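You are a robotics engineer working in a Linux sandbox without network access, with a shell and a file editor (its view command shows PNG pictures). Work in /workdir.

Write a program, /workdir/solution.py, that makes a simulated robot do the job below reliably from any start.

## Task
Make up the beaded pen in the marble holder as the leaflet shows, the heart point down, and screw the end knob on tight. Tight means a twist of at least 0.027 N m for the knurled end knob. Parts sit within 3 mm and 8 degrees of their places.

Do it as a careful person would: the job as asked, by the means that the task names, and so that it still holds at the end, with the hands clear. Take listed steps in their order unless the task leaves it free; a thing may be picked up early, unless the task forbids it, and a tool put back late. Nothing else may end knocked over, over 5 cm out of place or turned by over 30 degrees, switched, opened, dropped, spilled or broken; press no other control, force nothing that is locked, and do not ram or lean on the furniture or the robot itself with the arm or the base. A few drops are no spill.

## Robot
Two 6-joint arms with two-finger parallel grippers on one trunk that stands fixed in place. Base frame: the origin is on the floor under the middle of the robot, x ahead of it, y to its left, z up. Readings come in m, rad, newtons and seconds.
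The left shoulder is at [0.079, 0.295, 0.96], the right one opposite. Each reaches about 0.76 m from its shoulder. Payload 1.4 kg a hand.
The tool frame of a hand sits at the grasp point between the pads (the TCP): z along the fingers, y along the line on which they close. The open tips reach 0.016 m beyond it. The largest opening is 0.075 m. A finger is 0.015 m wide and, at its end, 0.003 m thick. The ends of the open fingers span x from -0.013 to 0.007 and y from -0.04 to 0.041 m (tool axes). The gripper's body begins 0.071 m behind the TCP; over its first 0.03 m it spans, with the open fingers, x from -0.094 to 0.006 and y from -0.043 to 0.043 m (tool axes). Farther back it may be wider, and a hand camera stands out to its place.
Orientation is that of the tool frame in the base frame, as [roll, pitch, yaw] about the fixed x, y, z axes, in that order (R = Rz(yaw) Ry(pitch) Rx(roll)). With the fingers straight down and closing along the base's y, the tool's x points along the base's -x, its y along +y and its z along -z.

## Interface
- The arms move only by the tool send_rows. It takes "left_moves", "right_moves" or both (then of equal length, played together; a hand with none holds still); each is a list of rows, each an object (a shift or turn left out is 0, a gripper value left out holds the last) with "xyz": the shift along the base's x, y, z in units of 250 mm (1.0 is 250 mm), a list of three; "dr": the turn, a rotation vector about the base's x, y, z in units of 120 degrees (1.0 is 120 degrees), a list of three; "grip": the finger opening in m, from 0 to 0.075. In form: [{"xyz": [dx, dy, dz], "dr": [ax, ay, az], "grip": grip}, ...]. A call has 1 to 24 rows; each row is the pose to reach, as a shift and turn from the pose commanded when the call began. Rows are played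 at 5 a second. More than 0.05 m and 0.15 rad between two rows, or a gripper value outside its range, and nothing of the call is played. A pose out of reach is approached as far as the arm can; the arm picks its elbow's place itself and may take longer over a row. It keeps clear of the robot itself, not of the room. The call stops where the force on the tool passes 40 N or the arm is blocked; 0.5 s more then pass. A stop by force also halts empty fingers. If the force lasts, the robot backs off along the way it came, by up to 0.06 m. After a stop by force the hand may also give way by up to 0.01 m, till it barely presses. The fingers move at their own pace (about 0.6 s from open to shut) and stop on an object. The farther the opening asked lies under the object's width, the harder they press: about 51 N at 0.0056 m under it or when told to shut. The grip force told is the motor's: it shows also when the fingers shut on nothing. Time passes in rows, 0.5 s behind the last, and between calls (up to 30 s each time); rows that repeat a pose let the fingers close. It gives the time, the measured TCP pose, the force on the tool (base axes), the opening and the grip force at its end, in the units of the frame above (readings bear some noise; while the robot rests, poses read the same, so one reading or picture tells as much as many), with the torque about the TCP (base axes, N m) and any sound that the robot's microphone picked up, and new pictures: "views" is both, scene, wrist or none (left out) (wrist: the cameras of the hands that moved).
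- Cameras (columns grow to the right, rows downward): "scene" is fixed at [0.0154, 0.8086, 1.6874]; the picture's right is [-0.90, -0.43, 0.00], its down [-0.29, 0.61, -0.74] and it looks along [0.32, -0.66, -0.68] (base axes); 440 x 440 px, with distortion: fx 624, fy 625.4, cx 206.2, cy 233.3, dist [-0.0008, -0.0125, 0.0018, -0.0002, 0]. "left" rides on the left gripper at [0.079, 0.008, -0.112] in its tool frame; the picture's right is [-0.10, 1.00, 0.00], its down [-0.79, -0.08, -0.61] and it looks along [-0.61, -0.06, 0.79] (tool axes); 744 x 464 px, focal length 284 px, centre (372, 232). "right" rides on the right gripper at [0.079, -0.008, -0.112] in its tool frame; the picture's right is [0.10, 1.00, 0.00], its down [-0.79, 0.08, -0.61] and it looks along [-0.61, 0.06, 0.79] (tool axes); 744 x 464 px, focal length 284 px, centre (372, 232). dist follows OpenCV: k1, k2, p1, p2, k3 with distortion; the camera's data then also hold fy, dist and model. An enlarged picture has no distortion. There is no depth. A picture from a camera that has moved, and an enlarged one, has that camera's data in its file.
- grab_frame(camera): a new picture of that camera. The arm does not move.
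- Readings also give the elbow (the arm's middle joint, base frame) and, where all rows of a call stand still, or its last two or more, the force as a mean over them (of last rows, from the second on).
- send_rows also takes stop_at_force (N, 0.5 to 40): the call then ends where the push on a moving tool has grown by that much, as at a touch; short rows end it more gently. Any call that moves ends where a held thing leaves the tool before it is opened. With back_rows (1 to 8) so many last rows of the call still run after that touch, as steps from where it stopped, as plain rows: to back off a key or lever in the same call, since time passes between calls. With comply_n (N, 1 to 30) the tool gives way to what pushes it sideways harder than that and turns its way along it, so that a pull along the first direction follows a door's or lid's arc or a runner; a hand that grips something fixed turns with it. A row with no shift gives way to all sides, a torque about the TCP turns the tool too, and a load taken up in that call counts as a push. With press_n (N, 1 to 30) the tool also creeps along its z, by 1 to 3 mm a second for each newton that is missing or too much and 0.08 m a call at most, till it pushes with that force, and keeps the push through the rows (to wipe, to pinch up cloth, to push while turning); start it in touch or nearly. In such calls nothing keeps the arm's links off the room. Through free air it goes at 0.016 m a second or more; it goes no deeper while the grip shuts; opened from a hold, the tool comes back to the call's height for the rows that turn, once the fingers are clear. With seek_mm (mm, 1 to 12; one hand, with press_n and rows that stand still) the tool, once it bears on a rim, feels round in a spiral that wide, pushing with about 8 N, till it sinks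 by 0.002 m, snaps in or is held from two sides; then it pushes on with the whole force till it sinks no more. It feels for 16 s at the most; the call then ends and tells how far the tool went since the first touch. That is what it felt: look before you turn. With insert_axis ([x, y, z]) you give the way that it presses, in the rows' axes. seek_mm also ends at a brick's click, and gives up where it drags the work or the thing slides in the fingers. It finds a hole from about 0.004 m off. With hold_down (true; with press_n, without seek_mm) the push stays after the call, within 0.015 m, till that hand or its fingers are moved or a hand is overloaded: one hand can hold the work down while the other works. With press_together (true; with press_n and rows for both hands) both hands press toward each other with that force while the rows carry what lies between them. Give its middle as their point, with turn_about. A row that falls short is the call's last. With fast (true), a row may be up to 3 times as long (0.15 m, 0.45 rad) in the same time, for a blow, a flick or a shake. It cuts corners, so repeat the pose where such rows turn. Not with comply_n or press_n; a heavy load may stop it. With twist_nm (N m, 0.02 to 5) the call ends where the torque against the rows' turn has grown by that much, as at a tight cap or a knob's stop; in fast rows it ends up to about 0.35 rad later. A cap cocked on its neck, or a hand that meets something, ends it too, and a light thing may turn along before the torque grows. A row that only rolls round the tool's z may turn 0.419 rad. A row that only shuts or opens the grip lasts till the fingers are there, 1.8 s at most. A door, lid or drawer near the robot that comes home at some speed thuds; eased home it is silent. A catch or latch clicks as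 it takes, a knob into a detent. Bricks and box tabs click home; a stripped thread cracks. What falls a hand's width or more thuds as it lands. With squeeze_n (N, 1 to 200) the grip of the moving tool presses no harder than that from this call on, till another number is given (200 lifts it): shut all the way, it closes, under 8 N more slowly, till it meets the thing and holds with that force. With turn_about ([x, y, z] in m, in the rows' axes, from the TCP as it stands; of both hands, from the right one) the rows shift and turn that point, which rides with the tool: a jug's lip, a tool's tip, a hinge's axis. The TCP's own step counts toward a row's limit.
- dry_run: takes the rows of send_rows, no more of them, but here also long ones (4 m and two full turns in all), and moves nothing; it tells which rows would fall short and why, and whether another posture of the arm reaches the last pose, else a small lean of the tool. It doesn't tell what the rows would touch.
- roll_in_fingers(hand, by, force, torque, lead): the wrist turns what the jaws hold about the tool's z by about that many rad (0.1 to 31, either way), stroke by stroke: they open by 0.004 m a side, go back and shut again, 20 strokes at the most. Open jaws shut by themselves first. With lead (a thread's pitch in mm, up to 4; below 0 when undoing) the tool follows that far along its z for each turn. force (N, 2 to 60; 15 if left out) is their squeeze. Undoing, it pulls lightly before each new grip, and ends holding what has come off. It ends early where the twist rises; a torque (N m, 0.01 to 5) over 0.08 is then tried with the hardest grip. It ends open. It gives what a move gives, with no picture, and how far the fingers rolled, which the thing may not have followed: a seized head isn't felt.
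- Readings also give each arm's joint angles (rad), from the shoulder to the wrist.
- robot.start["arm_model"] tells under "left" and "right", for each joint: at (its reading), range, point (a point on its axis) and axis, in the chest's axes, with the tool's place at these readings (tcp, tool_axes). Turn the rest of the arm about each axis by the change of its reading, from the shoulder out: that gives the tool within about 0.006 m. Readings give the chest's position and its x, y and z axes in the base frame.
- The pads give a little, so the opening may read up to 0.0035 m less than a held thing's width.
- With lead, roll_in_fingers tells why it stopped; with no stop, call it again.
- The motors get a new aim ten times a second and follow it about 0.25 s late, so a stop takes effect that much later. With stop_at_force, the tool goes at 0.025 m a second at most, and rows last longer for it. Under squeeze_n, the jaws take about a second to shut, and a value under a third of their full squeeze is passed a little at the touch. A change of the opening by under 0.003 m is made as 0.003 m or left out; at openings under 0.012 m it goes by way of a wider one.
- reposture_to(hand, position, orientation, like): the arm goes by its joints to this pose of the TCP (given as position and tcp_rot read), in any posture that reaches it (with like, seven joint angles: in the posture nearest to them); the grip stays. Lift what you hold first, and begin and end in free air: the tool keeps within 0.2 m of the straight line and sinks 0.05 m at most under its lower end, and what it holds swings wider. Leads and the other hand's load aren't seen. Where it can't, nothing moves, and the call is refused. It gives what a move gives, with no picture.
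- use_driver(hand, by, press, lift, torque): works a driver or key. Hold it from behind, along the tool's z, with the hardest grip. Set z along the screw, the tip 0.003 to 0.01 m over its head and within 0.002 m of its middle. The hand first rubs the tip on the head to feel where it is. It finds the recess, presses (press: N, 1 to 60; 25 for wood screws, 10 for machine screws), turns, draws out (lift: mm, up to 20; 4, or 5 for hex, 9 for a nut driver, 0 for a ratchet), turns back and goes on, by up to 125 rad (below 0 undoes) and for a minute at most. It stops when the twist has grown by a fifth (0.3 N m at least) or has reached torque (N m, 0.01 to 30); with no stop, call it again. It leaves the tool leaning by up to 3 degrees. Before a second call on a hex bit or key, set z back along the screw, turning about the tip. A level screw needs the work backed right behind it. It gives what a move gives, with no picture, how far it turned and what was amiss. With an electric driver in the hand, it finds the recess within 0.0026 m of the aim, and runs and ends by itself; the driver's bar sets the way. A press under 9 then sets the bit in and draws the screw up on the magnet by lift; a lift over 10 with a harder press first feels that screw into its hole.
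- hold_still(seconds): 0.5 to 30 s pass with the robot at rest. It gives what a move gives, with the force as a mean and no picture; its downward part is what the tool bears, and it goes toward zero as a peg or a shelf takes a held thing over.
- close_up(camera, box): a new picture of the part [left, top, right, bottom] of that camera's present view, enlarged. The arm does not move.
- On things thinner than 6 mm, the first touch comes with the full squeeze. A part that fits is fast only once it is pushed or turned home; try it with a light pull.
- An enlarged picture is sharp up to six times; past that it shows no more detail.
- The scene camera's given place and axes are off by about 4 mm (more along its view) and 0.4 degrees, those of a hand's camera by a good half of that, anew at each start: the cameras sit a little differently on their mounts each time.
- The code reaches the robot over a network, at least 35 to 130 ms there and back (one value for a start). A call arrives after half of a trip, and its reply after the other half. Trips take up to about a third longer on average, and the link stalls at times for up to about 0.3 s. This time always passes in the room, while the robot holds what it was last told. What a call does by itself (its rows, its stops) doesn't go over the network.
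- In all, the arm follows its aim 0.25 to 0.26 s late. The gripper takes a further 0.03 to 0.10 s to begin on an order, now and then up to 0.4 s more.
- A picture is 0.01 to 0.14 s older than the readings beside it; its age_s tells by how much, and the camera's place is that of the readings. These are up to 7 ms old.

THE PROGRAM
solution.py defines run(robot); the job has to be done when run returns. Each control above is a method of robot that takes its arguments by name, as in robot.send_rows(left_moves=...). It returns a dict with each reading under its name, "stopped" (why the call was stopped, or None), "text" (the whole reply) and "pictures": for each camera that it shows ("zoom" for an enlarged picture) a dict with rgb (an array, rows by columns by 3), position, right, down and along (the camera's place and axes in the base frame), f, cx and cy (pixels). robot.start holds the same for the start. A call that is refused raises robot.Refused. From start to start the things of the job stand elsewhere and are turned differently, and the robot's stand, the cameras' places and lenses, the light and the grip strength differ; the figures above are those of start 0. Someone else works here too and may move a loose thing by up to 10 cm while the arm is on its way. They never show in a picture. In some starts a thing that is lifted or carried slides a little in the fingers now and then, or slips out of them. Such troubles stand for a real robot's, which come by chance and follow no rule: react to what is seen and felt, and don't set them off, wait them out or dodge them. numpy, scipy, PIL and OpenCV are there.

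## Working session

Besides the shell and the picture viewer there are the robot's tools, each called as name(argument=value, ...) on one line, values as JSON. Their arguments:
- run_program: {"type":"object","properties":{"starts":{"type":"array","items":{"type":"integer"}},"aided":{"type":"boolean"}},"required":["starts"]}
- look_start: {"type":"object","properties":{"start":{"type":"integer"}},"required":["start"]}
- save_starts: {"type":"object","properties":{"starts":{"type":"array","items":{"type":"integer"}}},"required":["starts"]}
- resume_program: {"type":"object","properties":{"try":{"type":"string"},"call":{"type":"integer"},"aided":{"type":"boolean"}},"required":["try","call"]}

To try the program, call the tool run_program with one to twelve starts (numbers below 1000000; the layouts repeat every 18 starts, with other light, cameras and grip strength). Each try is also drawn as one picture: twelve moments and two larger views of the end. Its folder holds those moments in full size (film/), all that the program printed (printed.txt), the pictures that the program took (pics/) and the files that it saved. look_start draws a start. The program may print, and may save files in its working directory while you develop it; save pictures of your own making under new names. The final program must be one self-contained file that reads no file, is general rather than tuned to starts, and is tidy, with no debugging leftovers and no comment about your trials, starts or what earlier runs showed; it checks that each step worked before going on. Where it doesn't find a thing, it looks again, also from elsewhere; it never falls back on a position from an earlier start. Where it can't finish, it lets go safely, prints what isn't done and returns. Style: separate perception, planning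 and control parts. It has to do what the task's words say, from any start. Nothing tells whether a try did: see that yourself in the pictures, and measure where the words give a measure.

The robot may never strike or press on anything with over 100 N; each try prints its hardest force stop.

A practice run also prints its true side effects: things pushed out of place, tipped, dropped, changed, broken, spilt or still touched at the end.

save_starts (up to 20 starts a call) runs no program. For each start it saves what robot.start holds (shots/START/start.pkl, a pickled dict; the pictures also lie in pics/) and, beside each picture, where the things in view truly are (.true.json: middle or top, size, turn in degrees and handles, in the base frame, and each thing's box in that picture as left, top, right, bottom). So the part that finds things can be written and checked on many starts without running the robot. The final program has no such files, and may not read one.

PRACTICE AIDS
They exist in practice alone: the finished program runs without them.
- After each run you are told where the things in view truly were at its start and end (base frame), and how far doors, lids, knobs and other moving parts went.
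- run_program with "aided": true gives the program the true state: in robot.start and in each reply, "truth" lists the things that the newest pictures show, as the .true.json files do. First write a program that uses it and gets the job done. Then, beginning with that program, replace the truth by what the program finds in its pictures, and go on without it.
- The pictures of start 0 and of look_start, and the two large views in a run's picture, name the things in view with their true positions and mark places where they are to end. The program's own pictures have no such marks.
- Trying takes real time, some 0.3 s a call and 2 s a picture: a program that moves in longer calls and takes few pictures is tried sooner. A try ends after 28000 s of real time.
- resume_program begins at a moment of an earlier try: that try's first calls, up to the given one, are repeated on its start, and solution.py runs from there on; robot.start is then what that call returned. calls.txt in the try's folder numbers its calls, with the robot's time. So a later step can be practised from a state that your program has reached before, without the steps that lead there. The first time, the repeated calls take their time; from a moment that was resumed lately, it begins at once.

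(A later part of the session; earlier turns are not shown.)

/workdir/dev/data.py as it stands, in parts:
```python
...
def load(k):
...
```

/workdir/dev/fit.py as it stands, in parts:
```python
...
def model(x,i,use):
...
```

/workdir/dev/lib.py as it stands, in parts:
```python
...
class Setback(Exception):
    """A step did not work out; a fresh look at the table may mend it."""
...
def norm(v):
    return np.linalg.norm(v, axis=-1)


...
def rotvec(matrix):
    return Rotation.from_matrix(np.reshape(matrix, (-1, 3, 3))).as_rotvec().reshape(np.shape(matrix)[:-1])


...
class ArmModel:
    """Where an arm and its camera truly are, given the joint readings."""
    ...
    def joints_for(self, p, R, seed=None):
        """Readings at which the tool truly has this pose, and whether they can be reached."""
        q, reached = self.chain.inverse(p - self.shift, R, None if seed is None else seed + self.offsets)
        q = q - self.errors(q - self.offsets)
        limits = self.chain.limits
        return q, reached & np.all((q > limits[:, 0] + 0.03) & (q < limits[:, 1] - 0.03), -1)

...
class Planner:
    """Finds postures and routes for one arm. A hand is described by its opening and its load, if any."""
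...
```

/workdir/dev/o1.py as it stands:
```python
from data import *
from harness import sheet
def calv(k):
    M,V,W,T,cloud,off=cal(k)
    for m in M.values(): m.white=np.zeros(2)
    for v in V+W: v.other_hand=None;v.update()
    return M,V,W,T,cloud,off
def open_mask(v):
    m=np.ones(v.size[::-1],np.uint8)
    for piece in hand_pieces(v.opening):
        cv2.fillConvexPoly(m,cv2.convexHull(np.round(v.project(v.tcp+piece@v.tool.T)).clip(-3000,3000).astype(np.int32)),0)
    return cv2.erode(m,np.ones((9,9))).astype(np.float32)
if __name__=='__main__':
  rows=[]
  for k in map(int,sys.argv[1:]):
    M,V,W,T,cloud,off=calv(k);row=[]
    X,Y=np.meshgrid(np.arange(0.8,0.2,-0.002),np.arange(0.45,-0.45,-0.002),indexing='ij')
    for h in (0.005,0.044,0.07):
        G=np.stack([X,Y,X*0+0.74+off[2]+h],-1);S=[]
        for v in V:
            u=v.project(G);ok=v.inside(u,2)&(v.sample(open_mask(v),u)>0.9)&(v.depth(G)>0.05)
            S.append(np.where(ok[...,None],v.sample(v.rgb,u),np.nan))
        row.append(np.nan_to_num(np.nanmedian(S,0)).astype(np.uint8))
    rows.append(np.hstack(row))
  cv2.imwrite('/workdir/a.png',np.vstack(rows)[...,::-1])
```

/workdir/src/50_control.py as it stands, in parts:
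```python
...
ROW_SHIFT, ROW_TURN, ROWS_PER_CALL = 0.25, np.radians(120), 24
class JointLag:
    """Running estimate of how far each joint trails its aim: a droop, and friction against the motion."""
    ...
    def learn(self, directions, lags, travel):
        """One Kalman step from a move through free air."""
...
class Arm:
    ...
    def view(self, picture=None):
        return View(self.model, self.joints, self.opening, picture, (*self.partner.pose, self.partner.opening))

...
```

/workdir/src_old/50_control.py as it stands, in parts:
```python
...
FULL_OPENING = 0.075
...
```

```bash
cd /workdir && cat src/50_control.py dev/harness.py dev/p1.py
```

```text
# =============================================================================
# Control
# =============================================================================

ROW_SHIFT, ROW_TURN, ROWS_PER_CALL = 0.25, np.radians(120), 24


class JointLag:
    """Running estimate of how far each joint trails its aim: a droop, and friction against the motion."""

    def __init__(self):
        self.state = np.column_stack([np.zeros(6), np.array([3.0, 10.0, 8.0, 4.5, 5.5, 6.0]) * 1e-3])
        self.doubt = np.array([np.diag([0.005, 0.3 * friction]) ** 2 for friction in self.friction])

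    @property
    def droop(self):
        return self.state[:, 0]

    @property
    def friction(self):
        return self.state[:, 1]

    def learn(self, directions, lags, travel):
        """One Kalman step from a move through free air."""
        self.doubt += np.diag([0.0007 + 0.012 * min(travel, 0.6), 0.0002 + 0.003 * min(travel, 0.6)]) ** 2
        for j in np.flatnonzero(directions):
            slope = np.array([1.0, directions[j]])
            gain = self.doubt[j] @ slope / (slope @ self.doubt[j] @ slope + 0.001 ** 2)
            self.state[j] += gain * np.clip(lags[j] - slope @ self.state[j], -0.015, 0.015)
            self.doubt[j] -= np.outer(gain, slope @ self.doubt[j])
        self.state[:] = np.clip(self.state, [-0.04, 0.001], [0.04, 0.025])


class Arm:
    """Moves one arm to true poses, making up for the friction and the play in its joints."""

    PLAY = np.array([2.5, 0.5, 0.0, 0.5, 1.8, 0.7]) * 1e-3      # rad by which a link trails its motor

    def __init__(self, robot, side):
        self.robot, self.side = robot, side
        self.model = ArmModel(robot.start, side)
        self.joints = self.model.chain.rest.copy()
        self.read(robot.start)
        self.aim = self.motors.copy()
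        self.lag = JointLag()
        self.partner = None

    def read(self, reply):
        """Take in the readings; the tool's pose refines the coarsely given joint angles."""
        q = np.array(reply[self.side + "_joint angles"])[MOVING_JOINTS]
        p, R, jacobian = self.model.chain.jacobian(q)
        turned = Rotation.from_euler("xyz", reply[self.side + "_tcp_rot"]).as_matrix()
        slopes = np.vstack([np.eye(6), 6 * jacobian[:3], jacobian[3:]])
        misses = np.r_[np.zeros(6), 6 * (reply[self.side + "_position"] - p), rotvec(turned @ R.T)]
        self.motors = q + np.linalg.lstsq(slopes, misses, rcond=None)[0]
        self.joints = np.clip(self.joints, self.motors - self.PLAY, self.motors + self.PLAY)
        self.opening = reply[self.side + "_grip_width"]
        self.reply = reply

    def take_reply(self, reply):
        self.read(reply)
        self.partner.read(reply)

    @property
    def pose(self):
        return self.model.pose(self.joints)

    def send(self, aims, grip=None, **options):
        """Play joint aims, one a row. Returns why the robot stopped, or None."""
        chain = self.model.chain
        for first in range(0, len(aims), ROWS_PER_CALL):
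            batch = np.array(aims[first:first + ROWS_PER_CALL])
            from_p, from_R = chain.pose(self.aim)
            rows = [{"xyz": ((p - from_p) / ROW_SHIFT).tolist(), "dr": (rotvec(R @ from_R.T) / ROW_TURN).tolist()}
                    for p, R in zip(*chain.pose(batch))]
            if grip is not None:
                rows[0]["grip"] = float(grip)
            self.take_reply(self.robot.send_rows(**{self.side + "_moves": rows}, **options))
            self.aim = batch[-1]
            if self.reply["stopped"]:
                self.aim = self.motors.copy()
                return self.reply["stopped"]
        return None

    def follow(self, path, free=True, **options):
        """Run through joint vectors, leading each joint by its friction, and come to rest without strain.

        A move through free air also teaches how much the arm droops here.
        """
        path = np.array(path)
        lead, leads, at = np.zeros(6), [], self.joints
        for q in path:
            moving = np.abs(q - at) > 0.0008
            lead, at = np.where(moving, np.sign(q - at), lead), np.where(moving, q, at)
            leads.append(lead)
        aims = list(path + self.lag.droop + np.array(leads) * (self.lag.friction + self.PLAY))
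        eased = aims[-1] - 0.7 * lead * self.lag.friction
        before = self.motors
        stopped = self.send(aims + [aims[-1], aims[-1], eased], **options)
        if free and not stopped:
            self.lag.learn(lead, aims[-1] - self.motors, np.abs(self.motors - before).max())
        return stopped

    def steps_to(self, target, step=0.035, turn=0.11):
        """Joint vectors on the straight way to a joint target, easing in and out."""
        p, R = self.model.pose(np.linspace(self.joints, target, 12))
        length = norm(np.diff(p, axis=0)).max() * 11
        angle = norm(rotvec(R[1:] @ np.swapaxes(R[:-1], 1, 2))).max() * 11
        count = int(np.ceil(max(length / step, angle / turn, 1e-3)))
        shares = np.r_[0.4, np.ones(count - 1), 0.45, 0.15] if count > 2 else np.ones(count)
        return self.joints + (np.cumsum(shares) / shares.sum())[:, None] * (target - self.joints)

    def line_to(self, p, R, step=0.02, turn=0.08):
        """Joint vectors that carry the tool straight to a pose."""
        at, turned = self.pose
        swing = rotvec(R @ turned.T)
        count = int(np.ceil(max(norm(p - at) / step, norm(swing) / turn, 1e-3)))
        shares = np.arange(1, count + 1)[:, None] / count
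        return self.model.joints_for(at + shares * (p - at), rot(shares * swing) @ turned, self.joints)[0]

    def move(self, p, R, step=0.02, **options):
        return self.follow(self.line_to(p, R, step), **options)

    def settle(self, p, R, tolerance=0.0007, tries=4):
        """Correct a small miss in free air."""
        for _ in range(tries):
            at, turned = self.pose
            if norm(at - p) < tolerance and norm(rotvec(turned @ R.T)) < 0.015:
                break
            self.move(p, R)

    def grip(self, opening, squeeze=None, rows=4):
        options = {} if squeeze is None else {"squeeze_n": squeeze}
        self.send([self.aim] * rows, grip=opening, **options)

    def view(self, picture=None):
        return View(self.model, self.joints, self.opening, picture, (*self.partner.pose, self.partner.opening))

    def look(self):
        """A whole picture of the hand's camera."""
        return self.view(self.robot.grab_frame(camera=self.side)["pictures"][self.side])

    def zoom(self, points, margin=0.0):
        """An enlarged picture that takes in the given points, with a margin in metres around them."""
        whole = self.view()
        points = np.atleast_2d(points)
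        pixels = whole.project(points)
        extent = np.ptp(pixels, axis=0) + 2 * margin * whole.f / max(whole.depth(points).min(), 0.05)
        size = whole.size * np.clip(np.max(extent / whole.size), 1 / 6, 1)
        corner = np.clip((pixels.min(0) + pixels.max(0) - size) / 2, 0, whole.size - size)
        box = np.round(np.r_[corner, corner + size]).astype(int).tolist()
        return self.view(self.robot.close_up(camera=self.side, box=box)["pictures"]["zoom"])
import sys,os,pickle,time
sys.path.insert(0,'/workdir/dev')
from lib import *
import lib
np.set_printoptions(precision=1,suppress=True,linewidth=170)
REAL=[None];TRUTH={};COUNT=[0]
class Proxy:
    def __getattr__(s,n):
        if n.startswith('__'): raise AttributeError(n)
        a=getattr(REAL[0],n)
        if not callable(a): return a
        def f(**k):
            r=a(**k);COUNT[0]+=1;note(r)
            return r
        return f
def note(r):
    T=r.get('truth')
    if T:
        names={t['name'] for t in T}
        for n in names: TRUTH[n]=[t for t in T if t['name']==n]
def attach(robot):
    REAL[0]=robot;note(robot.start);return Proxy()
def checkpoint(name,state):
    pickle.dump((state,TRUTH,COUNT[0]),open(name+'.pkl','wb'));print('checkpoint',name,'call',COUNT[0])
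def restore(path):
    state,T,n=pickle.load(open(path,'rb'));TRUTH.update(T);COUNT[0]=n;return state
def save(v,name):
    cv2.imwrite(name+'.png',np.rot90(v.rgb,2)[...,::-1]);pickle.dump((v,dict(TRUTH)),open(name+'.view','wb'))
def sheet(files,out='/workdir/a.png',cols=2,scale=1.0):
    ims=[cv2.imread(f) if isinstance(f,str) else f for f in files]
    ims=[cv2.resize(i,(int(744*scale),int(464*scale)),interpolation=cv2.INTER_AREA) for i in ims]
    for i,f in zip(ims,files):
        if isinstance(f,str): cv2.putText(i,os.path.basename(f)[:-4],(4,14),0,0.5,(0,255,255))
    while len(ims)%cols: ims.append(ims[0]*0)
    cv2.imwrite(out,np.vstack([np.hstack(ims[i:i+cols]) for i in range(0,len(ims),cols)]))
def ld(n):
    v,T=pickle.load(open(n if n.endswith('.view') else n+'.view','rb'))
    if not hasattr(v,'other_hand'):
        v.other_hand=getattr(v,'other',None) if v.model.side=='right' else None
        v.model.white=np.array([0.02,0.04])
    v.update();return v,T
def draw(v,pieces,p,R,shift=(0,0),im=None,like=None):
    if im is None:
        im=v.rgb[...,::-1].copy() if like is None else cv2.cvtColor((likeness(v,like)*255).astype(np.uint8),cv2.COLOR_GRAY2BGR)
    for c,X,u,n in outline(v,pieces,p,R):
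        for a in u+shift: cv2.circle(im,tuple(np.round((a-.5)*16).astype(int)),12,(255,255,0),-1,cv2.LINE_AA,4)
    return im
def up(im): return np.rot90(im,2).copy()
from o1 import *
KN={'purple bead':PURPLE,'gold spacer':SPACER,'heart bead':HEART,'green bead':GREEN,'knurled end knob':KNOB,'pen barrel':BARREL}
def scene_of(k):
    f=f'/workdir/cache/scene{k}.pkl';M,V,W,T,cloud,off=calv(k)
    if not os.path.exists(f):
        s=read_scene(V,find_leaflets(cloud));s.parts=[(p.kind.name,p.p,p.R) for p in s.parts];pickle.dump(s,open(f,'wb'))
    s=pickle.load(open(f,'rb'));s.parts=[]
    h=[t for t in T if t['name']=='marble pen holder'][0];s.socket_yaw=np.radians(h['yaw']);off=off.copy();off[2]=s.table-0.74
    for t in T:
        if t['name'] in KN:
            K=KN[t['name']];y,ti=np.radians([t['yaw'],t['tilt']])
            R=spin(y+np.pi*(K is BARREL))@rot([0,ti,0]) if ti>0.1 else spin(y) if K is HEART else np.eye(3)
            if K.is_ball and R[2,2]<0: R=lying_along(-R[:,2])
            s.parts.append(Part(K,np.array(t['centre'])+off,R,True))
    return M,s
def desc(g):
    R=g.load.picked_with;u=g.load.turn[:,2]
    return '%s yaw%4d tilt%3d lean%3d hold%3d w%4.1f o%2d gz%.1f c%.2f'%(g.planner.model.side[0],np.degrees(heading(np.cross(R[:,1],UP))),np.degrees(np.arctan2(-R[2,0],-R[2,2])),np.degrees(np.arcsin(R[2,1])),np.degrees(np.arctan2(-u[0],-u[2])),g.load.width*1000,g.opening*1000,g.load.offset[2]*1000,g.cost)
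if __name__=='__main__':
  for k in map(int,sys.argv[1:]):
    M,s=scene_of(k);P=[Planner(m) for m in M.values()];print('---',k,flush=True)
    for n,K in enumerate((BARREL,)+BEADS+(KNOB,)):
        part=[p for p in s.parts if p.kind is K][0];t0=time.time();F=FetchPlan(P,s,max(n-1,0))
        try:
            g,pose=F.best(part,True);oa=[o for p,o in F.arms if p is g.planner][0]
            c,A=plan_delivery(g.planner,s,g.load,max(n-1,0),oa);R=A@g.load.turn.T
            if K is BARREL or pose or g.cost>1 or '-v' in os.environ.get('V',''): print('  %-12s'%K.name,desc(g),'| STAGE %s'%(pose[0]*1000).round() if pose else '| goal yaw%4d c%.2f'%(np.degrees(heading(np.cross(R[:,1],UP))),c),'%.1fs'%(time.time()-t0))
        except Setback as e: print('  ',e)
        s.parts.remove(part);s.soundings.append(np.r_[part.p[:2],s.table])
        if K is BARREL: s.pen=Part(BARREL,s.holder+(ROD_TOP-SOCKET_DEPTH)*UP)
    knob=Part(KNOB,s.pen.at(0.084))
    if 0:print('  strokes',[(round(b[0],2),np.degrees(b[1]).round(),len(b[2])*10-10) if b[1] else None for b in(plan_strokes(p,s,knob,o) for p,o in F.arms)])
```

```bash
cd /workdir && cat dev/xp.py
```

```text
from harness import *
D=np.radians
def jump(a,p,R):
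    q,ok=a.model.joints_for(np.array(p),R);assert ok,(p,q)
    st=a.follow(a.steps_to(q))
    if st or norm(a.pose[0]-p)>0.01: print('SHORT',st,(a.pose[0]-p)*1000,a.reply['text'][:600])
def aim_cam(a,target,yaw,tilt,dist):
    R=tool_rotation(D(yaw),D(tilt));c,A=a.model.camera(np.zeros(3),R)
    d=A@unit([0,-0.25,1]);jump(a,target-d*dist-c,R)
def tr(n,k=0):
    t=TRUTH[n][k];return n,t['centre'],t['yaw'],t['tilt']
def both(L,Rt,c,m,name):
    for a in(L,Rt):
        v=a.zoom(c,m);v.other=(*L.pose,L.opening);save(v,name+a.side[0])
ROD=(("gold",turned_solid([(1.3,55),(1.3,78.4),(0.7,79)],16)),)
def whiten(L,Rt):
    V=pickle.load(open('/workdir/runs/009_start3/survey.pkl','rb'))[0][3]
    G=np.stack(np.meshgrid(np.arange(0.35,0.52,0.01),np.arange(-0.1,0.3,0.01),[0.737]),-1).reshape(1,-1,3)
    for a in(L,Rt):
        C=[]
        for v in V:
            if v.model.side==a.side:
                u=v.project(G);C.append(chroma(v.sample(v.rgb,u))[v.inside(u)])
        a.model.white=np.median(np.vstack(C),0)
ROD=(("gold",turned_solid([(1.3,45),(1.3,78.4),(0.7,79)],16)),)
def measure_views(V,K,pen,penR,loc,locR,name=None):
    p,R=V[0].tcp,V[0].tool
    K=squashed(K,locR,V[0].opening);g=fit_outline(K.pieces,V,p+R@loc,R@locR,spread_about(R,[0.002,0.0007,0.002],0.03),reach=0.007,slack=[0.0002,0.004])
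    for v,s in zip(V,g.shifts): v.centre=v.centre+s
    f=fit_outline(ROD,V,pen,penR,spread_about(np.eye(3),0.005,0.02),reach=0.006,slack=0.00005)
    top=f.p+0.079*f.R[:,2]
    print(name,'part',np.round(g.supports,2).tolist(),g.shifts.ravel(),'loc',R.T@(g.p-p)*1000,np.degrees(g.R[:2,2]),'rod',np.round(f.supports,2).tolist(),np.degrees(f.R[:2,2]),'part-top',(g.p-top)*1000)
    ims=[]
    for v,s in zip(V,'wo'):
        im=draw(v,ROD,f.p,f.R);draw(v,K.pieces,g.p,g.R,im=im);ims.append(up(im))
    return top-0.079*UP,g.p,g.R,ims
def measure(W,O,K,pen,loc,locR,name=None):
    top=pen+0.079*UP;p,R=W.pose
    V=[a.zoom([top-0.03*UP,p+R@loc],0.012) for a in(W,O)]
    for v,s in zip(V,'wo'): save(v,name+s)
    *out,ims=measure_views(V,K,pen,np.eye(3),loc,locR,name)
    for im,s in zip(ims,'wo'): cv2.imwrite(name+s+'.png',im)
    return out
def pick(a,K,c,R,loc,name,squeeze,opening=0.03,to=0.0):
    p=c-R@loc;a.grip(opening)
    jump(a,p+0.19*UP,R);a.move(p+0.02*UP,R);a.settle(p+0.02*UP,R)
    v=a.zoom(c,0.01);f=fit_outline(K.pieces,[v],c,np.eye(3),spread_about(np.eye(3),[0.005,0.005,0.0005],0.01),slack=0.0001);print(name,(f.p-c)*1000,f.supports);c=f.p;p=c-R@loc
    a.move(p,R,step=0.005);a.settle(p,R);save(a.zoom(c,0.01),name+'0');print('miss',(a.pose[0]-p)*1000);a.grip(to,squeeze=squeeze,rows=10);print(a.opening,a.reply[a.side+'_gripper_force']);save(a.zoom(c,0.01),name+'1')
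    a.move(p+0.19*UP,R)
def align(W,O,K,pen,loc,R,name,n=3):
    p=pen+(0.079+K.height/2+0.009)*UP-R@loc;W.move(p+0.01*UP,R);W.move(p,R);W.settle(p,R);locR=R.T
    for k in range(n):
        found,c,A=measure(W,O,K,pen,loc,locR,name+'%d'%k);p,R0=W.pose;loc=R0.T@(c-p)
        pen=found if k==0 else np.r_[found[:2],pen[2]]
        p=pen+(0.079+K.height/2+0.003)*UP-R@loc;W.move(p,R);W.settle(p,R,0.0005)
    measure(W,O,K,pen,loc,locR,name+'f')
    return pen,loc,p
import dataclasses
def squashed(K,locR,opening):
    if K.colour=='gold': return K
    y=locR[1];S=np.eye(3)-max(0,1-opening/K.width)*np.outer(y,y)
    return dataclasses.replace(K,pieces=tuple((c,P@S) for c,P in K.pieces))
def arc(a,c,loc,y0,y1,tilt,step=0.1,**o):
    n=int(np.ceil(abs(y1-y0)/step));R=np.array([tool_rotation(y,tilt) for y in np.linspace(y0,y1,n+1)[1:]])
    q,ok=a.model.joints_for(c-R@loc,R,a.joints);assert ok.all(),ok
    return a.follow(q,**o)
```

```bash
cd /workdir && cat dev/o1.py dev/data.py | head -80; ls runs/ runs/009_start3 | head -60; cat solution.py | head -40; cat build.sh; cat dev/l1.py
```

```text
from data import *
from harness import sheet
def calv(k):
    M,V,W,T,cloud,off=cal(k)
    for m in M.values(): m.white=np.zeros(2)
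    for v in V+W: v.other_hand=None;v.update()
    return M,V,W,T,cloud,off
def open_mask(v):
    m=np.ones(v.size[::-1],np.uint8)
    for piece in hand_pieces(v.opening):
        cv2.fillConvexPoly(m,cv2.convexHull(np.round(v.project(v.tcp+piece@v.tool.T)).clip(-3000,3000).astype(np.int32)),0)
    return cv2.erode(m,np.ones((9,9))).astype(np.float32)
if __name__=='__main__':
  rows=[]
  for k in map(int,sys.argv[1:]):
    M,V,W,T,cloud,off=calv(k);row=[]
    X,Y=np.meshgrid(np.arange(0.8,0.2,-0.002),np.arange(0.45,-0.45,-0.002),indexing='ij')
    for h in (0.005,0.044,0.07):
        G=np.stack([X,Y,X*0+0.74+off[2]+h],-1);S=[]
        for v in V:
            u=v.project(G);ok=v.inside(u,2)&(v.sample(open_mask(v),u)>0.9)&(v.depth(G)>0.05)
            S.append(np.where(ok[...,None],v.sample(v.rgb,u),np.nan))
        row.append(np.nan_to_num(np.nanmedian(S,0)).astype(np.uint8))
    rows.append(np.hstack(row))
  cv2.imwrite('/workdir/a.png',np.vstack(rows)[...,::-1])
import pickle,glob,sys,os,time
sys.path.insert(0,'/workdir/dev')
from lib import *
np.set_printoptions(precision=2,suppress=True,linewidth=170)
def load(k):
    run=glob.glob(f'/workdir/runs/00[67]_start{k+18}')[0]
    L=pickle.load(open(run+'/log.pkl','rb'));st=L[0];st['pictures']=st['pics']
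    truth={}
    for d in L:
        for t in d.get('truth',[]): truth.setdefault((t['name'],tuple(np.round(np.array(t['centre'])/0.004))) ,t)
    T=[]
    for t in truth.values():
        if not any(u['name']==t['name'] and norm(np.array(u['centre'])-t['centre'])<0.01 for u in T): T.append(t)
    M={h:ArmModel(st,h) for h in('left','right')}
    V={tag:[View(M[d['hand']],np.array(d[d['hand']+'_joint angles'])[MOVING_JOINTS],0.075,d['pics'][d['hand']]) for d in L if d['tag']==tag] for tag in('pose','val')}
    return M,V['pose'],V['val'],T
def cal(k):
    f=f'/workdir/cache/cal{k}.pkl'
    if os.path.exists(f): return pickle.load(open(f,'rb'))
    M,V,W,T=load(k);m=match_features(V);calibrate(list(M.values()),V,m)
    for v in W: v.update()
    out=(M,V,W,T,triangulate_features(V,m));os.makedirs('/workdir/cache',exist_ok=True);pickle.dump(out,open(f,'wb'));return out
runs/:
002_start1
003_start1
004_start1
005_start1
006_start18
006_start19
006_start20
006_start21
006_start22
006_start23
006_start24
006_start25
006_start26
007_start27
007_start28
007_start29
007_start30
007_start31
007_start32
007_start33
007_start34
007_start35
008_start3
009_start3
010_start3
011_start3
012_start3
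013_start3
014_start3
015_start3
016_start3
017_start3
018_start3
019_start3
020_start3
021_start3
022_start3
023_start3
024_start3
025_start3

runs/009_start3:
calls.txt
film
film.png
gold0.png
gold0.view
gold1.png
gold1.view
heart0.png
heart0.view
heart1.png
heart1.view
knurled0.png
knurled0.view
knurled1.png
knurled1.view
marble0.png
marble0.view
import sys
sys.path.insert(0,'/workdir/dev')
from xp import *
def stroke(L,c,loc,y0,y1,t,step,**o):
    n=int(np.ceil(abs(y1-y0)/step));R=np.array([tool_rotation(y,t) for y in np.linspace(y0,y1,n+1)[1:]])
    q,ok=L.model.joints_for(c-R@loc,R,L.joints);lead=np.sign(q[-1]-q[-2])
    aims=q+L.lag.droop+lead*(L.lag.friction+L.PLAY);st=L.send(list(aims),**o);return st,(aims[-1]-L.motors)*1000
def run(robot):
    attach(robot);L,Rt,off,pen,loc,c=restore('/workdir/runs/023_start3/k21.pkl');top=pen+0.079*UP;t=D(25)
    for sq,tw in[(0,.02),(0,.02),(0,.03),(3,.02),(3,.03),(5,.02),(5,.03),(8,.03),(8,.05),(12,.03),(12,.05),(12,.08),(20,.03),(20,.05),(20,.08),(20,.12),(35,.12),(35,.2),(60,.3)]:
        L.grip(0.022,rows=3);R=tool_rotation(D(-5),t);y=heading(-L.pose[1][:,0]);arc(L,c,loc,y,D(-5),t,step=0.14);L.settle(c-R@loc,R)
        if sq: L.grip(0,squeeze=sq,rows=7)
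        st,lag=stroke(L,c,loc,D(-5),D(-35),t,0.06,twist_nm=tw);rep=L.reply
        v=Rt.look()
        print(sq,tw,round(np.degrees(heading(-L.pose[1][:,0]))),rep['left_gripper_force'],st,lag,rep['left_moment'],TRUTH['knurled end knob'][0]['yaw'],TRUTH['pen barrel'][0]['yaw'],TRUTH.get('marble pen holder')[0]['yaw'],[x for x in rep['text'].split('\n') if not x.startswith(('left','right','time','chest'))])
    L.grip(0.022,rows=5);Rt.look()
#!/bin/bash
cd /workdir
python3 - "$@" <<'P'
import glob,sys
parts=[open(f).read().strip('\n') for f in sorted(glob.glob('src/*.py'))]
open('dev/lib.py','w').write('\n\n\n'.join(parts)+'\n')
P
from harness import *
import os;os.chdir('/workdir/runs/009_start3')
L,Rt,off,V=pickle.load(open('survey.pkl','rb'))[0]
for n,name,kind in(('purple','purple bead',PURPLE),('gold','gold spacer',KNOB),('heart','heart bead',HEART),('knurled','knurled end knob',KNOB),('pen','pen barrel',BARREL),('marble','marble pen holder',None)):
    (a,T),(b,_)=ld(n+'0'),ld(n+'1');t0=time.time()
    for v in(a,b): v.model.white=chroma(np.median(v.rgb[-60:].reshape(-1,3),0)) if kind else v.model.white
    ts=T[name];t=min(ts,key=lambda t:norm(a.project(np.array(t['centre'])+off)-a.size/2));c=np.array(t['centre'])+off
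    if kind is None:
        for v in(a,b): r=socket_in(v,c+0.022*UP);print(np.degrees(r[1]))
        p,y=locate_socket([a,b],c+0.022*UP);print((p-c-0.022*UP)*1000,np.degrees(y),t['yaw'],time.time()-t0);continue
    s=Part(kind,c+[0.003,-0.002,0.002])
    if kind is BARREL: s=Part(kind,c+0.029*level(np.radians(t['yaw'])),spin(np.radians(t['yaw']+4))@rot(ON_SIDE))
    p=identify([a,b],s)
    print(n,p.kind.name,(p.p-c)*1000,np.degrees(angle_between(p.axis,UP)),np.degrees(heading(p.R[:,0] if p.axis[2]>.9 else -p.axis)),t['yaw'],round(time.time()-t0,2))
    if kind is PURPLE: print(find_bore([a,b],p.p)*100)
```

View /workdir/start0/pics/000_scene.png

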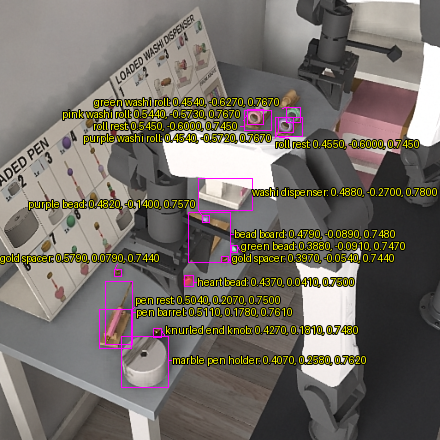

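```bash
cd /workdir && head -c 2500 dev/exp1.py; echo; head -40 runs/009_start3/calls.txt | cut -c1-160; cat runs/025_start3/printed.txt | cut -c1-420 | head -24; ls runs/025_start3 runs/025_start3/film
```

```text
import sys
sys.path.insert(0,'/workdir/dev')
from harness import *
from t5 import blob
D=np.radians
POSES=[(0.28,0.36,1.02,10,5,0),(0.39,0.34,0.95,-45,25,0),(0.38,0.24,1.02,35,25,-15),(0.28,0.18,0.94,-10,22,20),(0.39,0.12,0.93,30,20,0),
(0.37,0.06,1.02,-60,5,-10),(0.30,0.0,0.96,0,5,0),(0.38,-0.05,0.98,-30,30,15)]
def jump(a,p,R):
    q,ok=a.model.joints_for(np.array(p),R);assert ok,(p,q)
    a.follow(a.steps_to(q));at,T=a.pose
    print('jump miss',(at-p)*1000,rotvec(T@R.T)*1000)
def run(robot):
    r=attach(robot);L,Rt=Arm(r,'left'),Arm(r,'right');L.partner,Rt.partner=Rt,L
    jump(Rt,[0.24,-0.4,1.0],tool_rotation(0,0));V=[]
    for a,sg in((L,1),(Rt,-1)):
        for x,y,z,yaw,tilt,side in POSES:
            jump(a,[x,y*sg,z],tool_rotation(D(yaw*sg),D(tilt))@rot([D(side*sg),0,0]));V.append(a.look())
        jump(a,[0.24,0.4*sg,1.0],tool_rotation(0,0))
    print('calib',calibrate([L.model,Rt.model],V,match_features(V)))
    off=[]
    for n in('green bead','purple bead'):
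        c=np.array(TRUTH[n][0]['centre']);o=[(v,blob(v,n,c)) for v in V];o=[a for a in o if a[1] is not None]
        off.append(nearest_point(np.array([v.place for v,_ in o]),np.array([v.ray(u) for v,u in o]))-c)
    print(np.array(off)*1000);off=np.mean(off,0)
    checkpoint('survey',(L,Rt,off,V))
    for n in('marble pen holder','pen barrel','purple bead','gold spacer','heart bead','knurled end knob'):
        t=TRUTH[n][0];c=np.array(t['centre'])+off;print(t)
        a=L if c[1]>-0.05 else Rt
        if n[0]=='m': c[2]+=0.022
        yaw=heading(c-a.model.chain.points[0])
        for k,(tilt,h,back) in enumerate([(30,0.03,0.0),(0,0.06,0.06)]):
            p=c+h*UP-back*level(yaw);R=tool_rotation(yaw,D(tilt))
            if not a.model.joints_for(p,R)[1]: p=p-0.04*level(yaw)
            jump(a,p+0.08*UP-0.03*level(yaw),tool_rotation(yaw,D(30)));a.move(p,R)
            print('miss',(a.pose[0]-p)*1000);a.settle(p,R);print('miss',(a.pose[0]-p)*1000,a.droop*1000)
            save(a.zoom(c,0.06 if n[:3]=='pen' else 0.01),n.split()[0]+str(k))
        jump(a,p+0.1*UP-0.05*level(yaw),tool_rotation(yaw,D(30)))
        if a is Rt: jump(Rt,[0.24,-0.4,1.0],tool_rotation(0,0))

1 3.6 s send_rows
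2 6.0 s send_rows
3 6.1 s grab_frame
4 9.7 s send_rows
5 9.8 s grab_frame
6 14.6 s send_rows
7 14.7 s grab_frame
8 18.7 s send_rows
9 18.8 s grab_frame
10 22.2 s send_rows
11 22.3 s grab_frame
12 26.9 s send_rows
13 27.0 s grab_frame
14 30.6 s send_rows
15 30.7 s grab_frame
16 33.9 s send_rows
17 34.0 s grab_frame
18 39.4 s send_rows
19 41.0 s send_rows
20 41.0 s grab_frame
21 44.6 s send_rows
22 44.7 s grab_frame
23 49.5 s send_rows
24 49.6 s grab_frame
25 53.6 s send_rows
26 53.7 s grab_frame
27 57.1 s send_rows
28 57.2 s grab_frame
29 61.8 s send_rows
30 61.9 s grab_frame
31 65.5 s send_rows
32 65.6 s grab_frame
33 68.8 s send_rows
34 68.9 s grab_frame
35 74.3 s send_rows
36 88.9 s send_rows
37 91.1 s send_rows
38 92.5 s send_rows
39 93.9 s send_rows
40 94.0 s close_up
0 0.02 -35 0.1 None [ -6.3  -0.2   6.   -0.9 -11.5  -7.4] [0.01, -0.01, 0.07] 126.0 -55.0 9.0 []
0 0.02 -35 0.0 None [-3.1 -2.1  3.3 -0.9 -5.5 -7.4] [0.04, -0.05, 0.08] 126.0 -55.0 9.0 []
0 0.03 -35 0.0 None [-4.9 -1.8 -1.1  2.5 -7.  -8.5] [0.04, -0.09, 0.07] 126.0 -55.0 9.0 []
3 0.02 -24 5.3 stopped in row 7 (left hand): the torque grew by the amount asked; the commanded pose is now the measured one [ -19.2    4.8   10.2    7.3  -84.  -184.5] [-0.06, -0.03, -0.03] 124.0 -57.0 9.0 ['stopped in row 7 (left hand): the torque grew by the amount asked; the commanded pose is now the measured one']
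3 0.03 -34 3.5 None [ -3.5   1.    7.7  -2.3  -6.1 -10.9] [0.0, -0.04, 0.1] 122.0 -59.0 9.0 []
5 0.02 -13 7.5 stopped in row 4 (left hand): the torque grew by the amount asked; the commanded pose is now the measured one [ -29.5    1.    13.9  -13.2 -172.5 -372.5] [-0.01, -0.06, -0.01] 120.0 -60.0 9.0 ['stopped in row 4 (left hand): the torque grew by the amount asked; the commanded pose is now the measured one']
5 0.03 -35 4.8 None [-4.5  7.4  2.6  7.1 -4.7 -8.8] [0.03, -0.02, 0.09] 120.0 -60.0 9.0 []
8 0.03 -35 5.6 None [ -5.6   8.    2.3   7.   -9.8 -13.1] [0.04, 0.0, 0.08] 120.0 -60.0 9.0 []
8 0.05 -34 5.1 None [ -2.2   8.4   4.8   2.7  -3.6 -10.8] [0.04, -0.05, 0.04] 120.0 -60.0 9.0 []
12 0.03 -12 14.0 stopped in row 3 (left hand): the torque grew by the amount asked; the commanded pose is now the measured one [ -31.3    4.6   16.2  -17.5 -187.1 -398.8] [0.03, -0.02, 0.02] 118.0 -62.0 9.0 ['stopped in row 3 (left hand): the torque grew by the amount asked; the commanded pose is now the measured one']
12 0.05 -35 12.4 None [ -3.2   9.    0.7  11.3  -1.6 -12.3] [-0.01, -0.05, 0.09] 118.0 -62.0 9.0 []
12 0.08 -34 13.2 None [ -3.3   4.4  -0.6   9.    2.3 -13.1] [-0.01, 0.02, 0.07] 118.0 -63.0 9.0 []
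20 0.03 -14 16.2 stopped in row 4 (left hand): the torque grew by the amount asked; the commanded pose is now the measured one [ -27.7    4.    11.5  -10.6 -164.2 -360.7] [-0.01, -0.04, -0.01] 118.0 -62.0 9.0 ['stopped in row 4 (left hand): the torque grew by the amount asked; the commanded pose is now the measured one']
20 0.05 -34 16.1 None [ -6.6   9.4  -1.1   7.1 -10.3 -15. ] [0.03, 0.03, 0.1] 118.0 -63.0 9.0 []
20 0.08 -35 17.0 None [-5.9  8.8  3.8  4.1 -9.7 -8.5] [0.02, -0.01, 0.08] 117.0 -63.0 9.0 []
20 0.12 -34 18.5 None [ -6.2   8.9   3.    2.9 -11.9 -11.5] [0.04, 0.03, 0.07] 119.0 -62.0 9.0 []
35 0.12 -34 33.7 None [ -6.2   9.9   0.7  -1.3 -18.5 -14.1] [0.02, -0.05, 0.06] 94.0 -86.0 6.0 []
35 0.2 -34 33.7 None [ -2.9   4.9   3.8  -6.2 -12.1 -21. ] [-0.06, -0.04, 0.13] 41.0 -139.0 5.0 []
60 0.3 -34 57.4 None [ -1.1   7.8   0.6  -2.1  -5.8 -16.4] [-0.08, 0.05, 0.13] 37.0 -144.0 1.0 []
runs/025_start3:
calls.txt
film
film.png
pics
printed.txt
solution.py

runs/025_start3/film:
00_631s.png
01_666s.png
02_666s.png
03_702s.png
04_739s.png
05_739s.png
06_780s.png
07_780s.png
08_822s.png
09_866s.png
10_866s.png
11_887s.png
```

```bash
cd /workdir && df -h . | tail -1; du -sh runs; ls runs/025_start3/pics | head -5; cat runs/025_start3/pics/$(ls runs/025_start3/pics | grep json | head -1) | head -30; python3 - <<'E'
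import re
s=open('src/50_control.py').read()
a=s.index('class Arm:')
s=s[:a]+'''class Arm:
    """Moves one arm to true poses, making up for the friction and the play in its joints."""

    PLAY = np.array([2.5, 0.5, 0.0, 0.5, 1.8, 0.7]) * 1e-3      # rad by which a link trails its motor

    def __init__(self, robot, side):
        self.robot, self.side = robot, side
        self.model = ArmModel(robot.start, side)
        self.planner = Planner(self.model)
        self.joints = self.model.chain.rest.copy()
        self.read(robot.start)
        self.aim = self.motors.copy()
        self.lag = JointLag()
        self.partner = self.load = None

    def read(self, reply):
        """Take in the readings; the tool's pose refines the coarsely given joint angles."""
        q = np.array(reply[self.side + "_joint angles"])[MOVING_JOINTS]
        p, R, jacobian = self.model.chain.jacobian(q)
        turned = Rotation.from_euler("xyz", reply[self.side + "_tcp_rot"]).as_matrix()
        slopes = np.vstack([np.eye(6), 6 * jacobian[:3], jacobian[3:]])
        misses = np.r_[np.zeros(6), 6 * (reply[self.side + "_position"] - p), rotvec(turned @ R.T)]
        self.motors = q + np.linalg.lstsq(slopes, misses, rcond=None)[0]
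        self.joints = np.clip(self.joints, self.motors - self.PLAY, self.motors + self.PLAY)
        self.opening = reply[self.side + "_grip_width"]

    @property
    def pose(self):
        return self.model.pose(self.joints)

    def rows_for(self, aims):
        """Rows that lead the commanded pose through the joint aims."""
        from_p, from_R = self.model.chain.pose(self.aim)
        return [{"xyz": ((p - from_p) / ROW_SHIFT).tolist(), "dr": (rotvec(R @ from_R.T) / ROW_TURN).tolist()}
                for p, R in zip(*self.model.chain.pose(aims))]

    def subdivided(self, aims):
        """The aims, with more in between where a row would be too long."""
        path = np.vstack([self.aim, aims])
        p, R = self.model.chain.pose(path)
        counts = np.maximum(norm(np.diff(p, axis=0)) / 0.043, norm(rotvec(R[1:] @ np.swapaxes(R[:-1], 1, 2))) / 0.135)
        return np.vstack([np.linspace(a, b, 2 + int(count))[1:] for a, b, count in zip(path, path[1:], counts)])

    def send(self, aims, grip=None, **options):
        """Play joint aims, one a row. Tells whether the twist that was asked for ended the move."""
        aims = self.subdivided(aims)
        for first in range(0, len(aims), ROWS_PER_CALL):
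            batch = aims[first:first + ROWS_PER_CALL]
            rows = self.rows_for(batch)
            if grip is not None:
                rows[0]["grip"] = float(grip)
            reply = self.robot.send_rows(**{self.side + "_moves": rows}, **options)
            self.read(reply)
            self.partner.read(reply)
            fell_short = "out of reach" in reply["text"]
            self.aim = self.motors + fell_short * self.lag.droop if reply["stopped"] or fell_short else batch[-1]
            if self.load and self.opening < 0.5 * self.load.width:
                kind, self.load = self.load.kind, None
                raise Setback(f"the {kind.name} has slipped out of the fingers")
            if "torque grew" in (reply["stopped"] or ""):
                return True
            if reply["stopped"] or fell_short:
                raise Setback(f"the {self.side} arm did not get through: {reply['stopped'] or 'out of reach'}")
        return False

    def follow(self, path, free=True, **options):
        """Run through joint vectors, leading each joint by its friction, and come to rest without strain.

        A move through free air also teaches how much the arm droops here.
        """
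        path = np.array(path)
        lead, leads, at = np.zeros(6), [], self.joints
        for q in path:
            moving = np.abs(q - at) > 0.0008
            lead, at = np.where(moving, np.sign(q - at), lead), np.where(moving, q, at)
            leads.append(lead)
        aims = list(path + self.lag.droop + np.array(leads) * (self.lag.friction + self.PLAY))
        eased = aims[-1] - 0.7 * lead * self.lag.friction
        before = self.motors
        twisted = self.send(aims + [aims[-1], aims[-1], eased], **options)
        if free:
            self.lag.learn(lead, aims[-1] - self.motors, np.abs(self.motors - before).max())
        return twisted

    def swing_to(self, target):
        """Run the joints straight to a posture, easing in and out."""
        p, R = self.model.pose(np.linspace(self.joints, target, 12))
        length = norm(np.diff(p, axis=0)).max() * 11
        angle = norm(rotvec(R[1:] @ np.swapaxes(R[:-1], 1, 2))).max() * 11
        count = int(np.ceil(max(length / 0.035, angle / 0.11, 1e-3)))
        shares = np.r_[0.4, np.ones(count - 1), 0.45, 0.15] if count > 2 else np.ones(count)
        self.follow(self.joints + (np.cumsum(shares) / shares.sum())[:, None] * (target - self.joints))

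    def move(self, p, R, step=0.02, pivot=(0, 0, 0), **options):
        """Carry the tool to a pose, with the pivot (a point in its frame) going straight."""
        at, turned = self.pose
        start, end, swing = at + turned @ pivot, p + R @ pivot, rotvec(R @ turned.T)
        count = int(np.ceil(max(norm(end - start) / step, norm(swing) / 0.1, 1e-3)))
        shares = np.arange(1, count + 1)[:, None] / count
        turns = rot(shares * swing) @ turned
        path, reached = self.model.joints_for(start + shares * (end - start) - turns @ pivot, turns, self.joints)
        if not reached.all():
            raise Setback(f"the {self.side} arm cannot reach there")
        return self.follow(path, **options)

    def settle(self, p, R, tolerance=0.0007, tries=4):
        """Go to a pose through free air, and correct what it is missed by."""
        for _ in range(tries):
            at, turned = self.pose
            if norm(at - p) < tolerance and norm(rotvec(turned @ R.T)) < 0.015:
                break
            self.move(p, R)

    def shift(self, by, **options):
        p, R = self.pose
        self.move(p + by, R, **options)

    def open(self, opening):
        """Set the fingers apart, which lets go of any load."""
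        self.load = None
        if abs(opening - self.opening) > 0.002:
            self.send([self.aim] * 4, grip=min(opening, FULL_OPENING))

    def shut(self, squeeze):
        """Close the fingers till they rest on something or on each other."""
        self.send([self.aim] * 7, grip=0.0, squeeze_n=squeeze)
        for _ in range(4):
            before = self.opening
            self.send([self.aim] * 2)
            if before - self.opening < 0.0004:
                break

'''+s[s.index('    def view(self, picture=None):'):]
open('src/50_control.py','w').write(s)
E
```

```text
/dev/vda        252G  3.0G   79G   4% /
1.2G	runs
405_right.json
405_right.png
413_right.json
413_right.png
421_right.json
{"position": [0.2164, -0.1353, 1.0216], "right": [-0.6343, 0.7691, -0.079], "down": [-0.0027, 0.1, 0.995], "along": [0.773, 0.6314, -0.0613], "f": 284.3, "cx": 372.0, "cy": 232.0, "age_s": 0.019}
```

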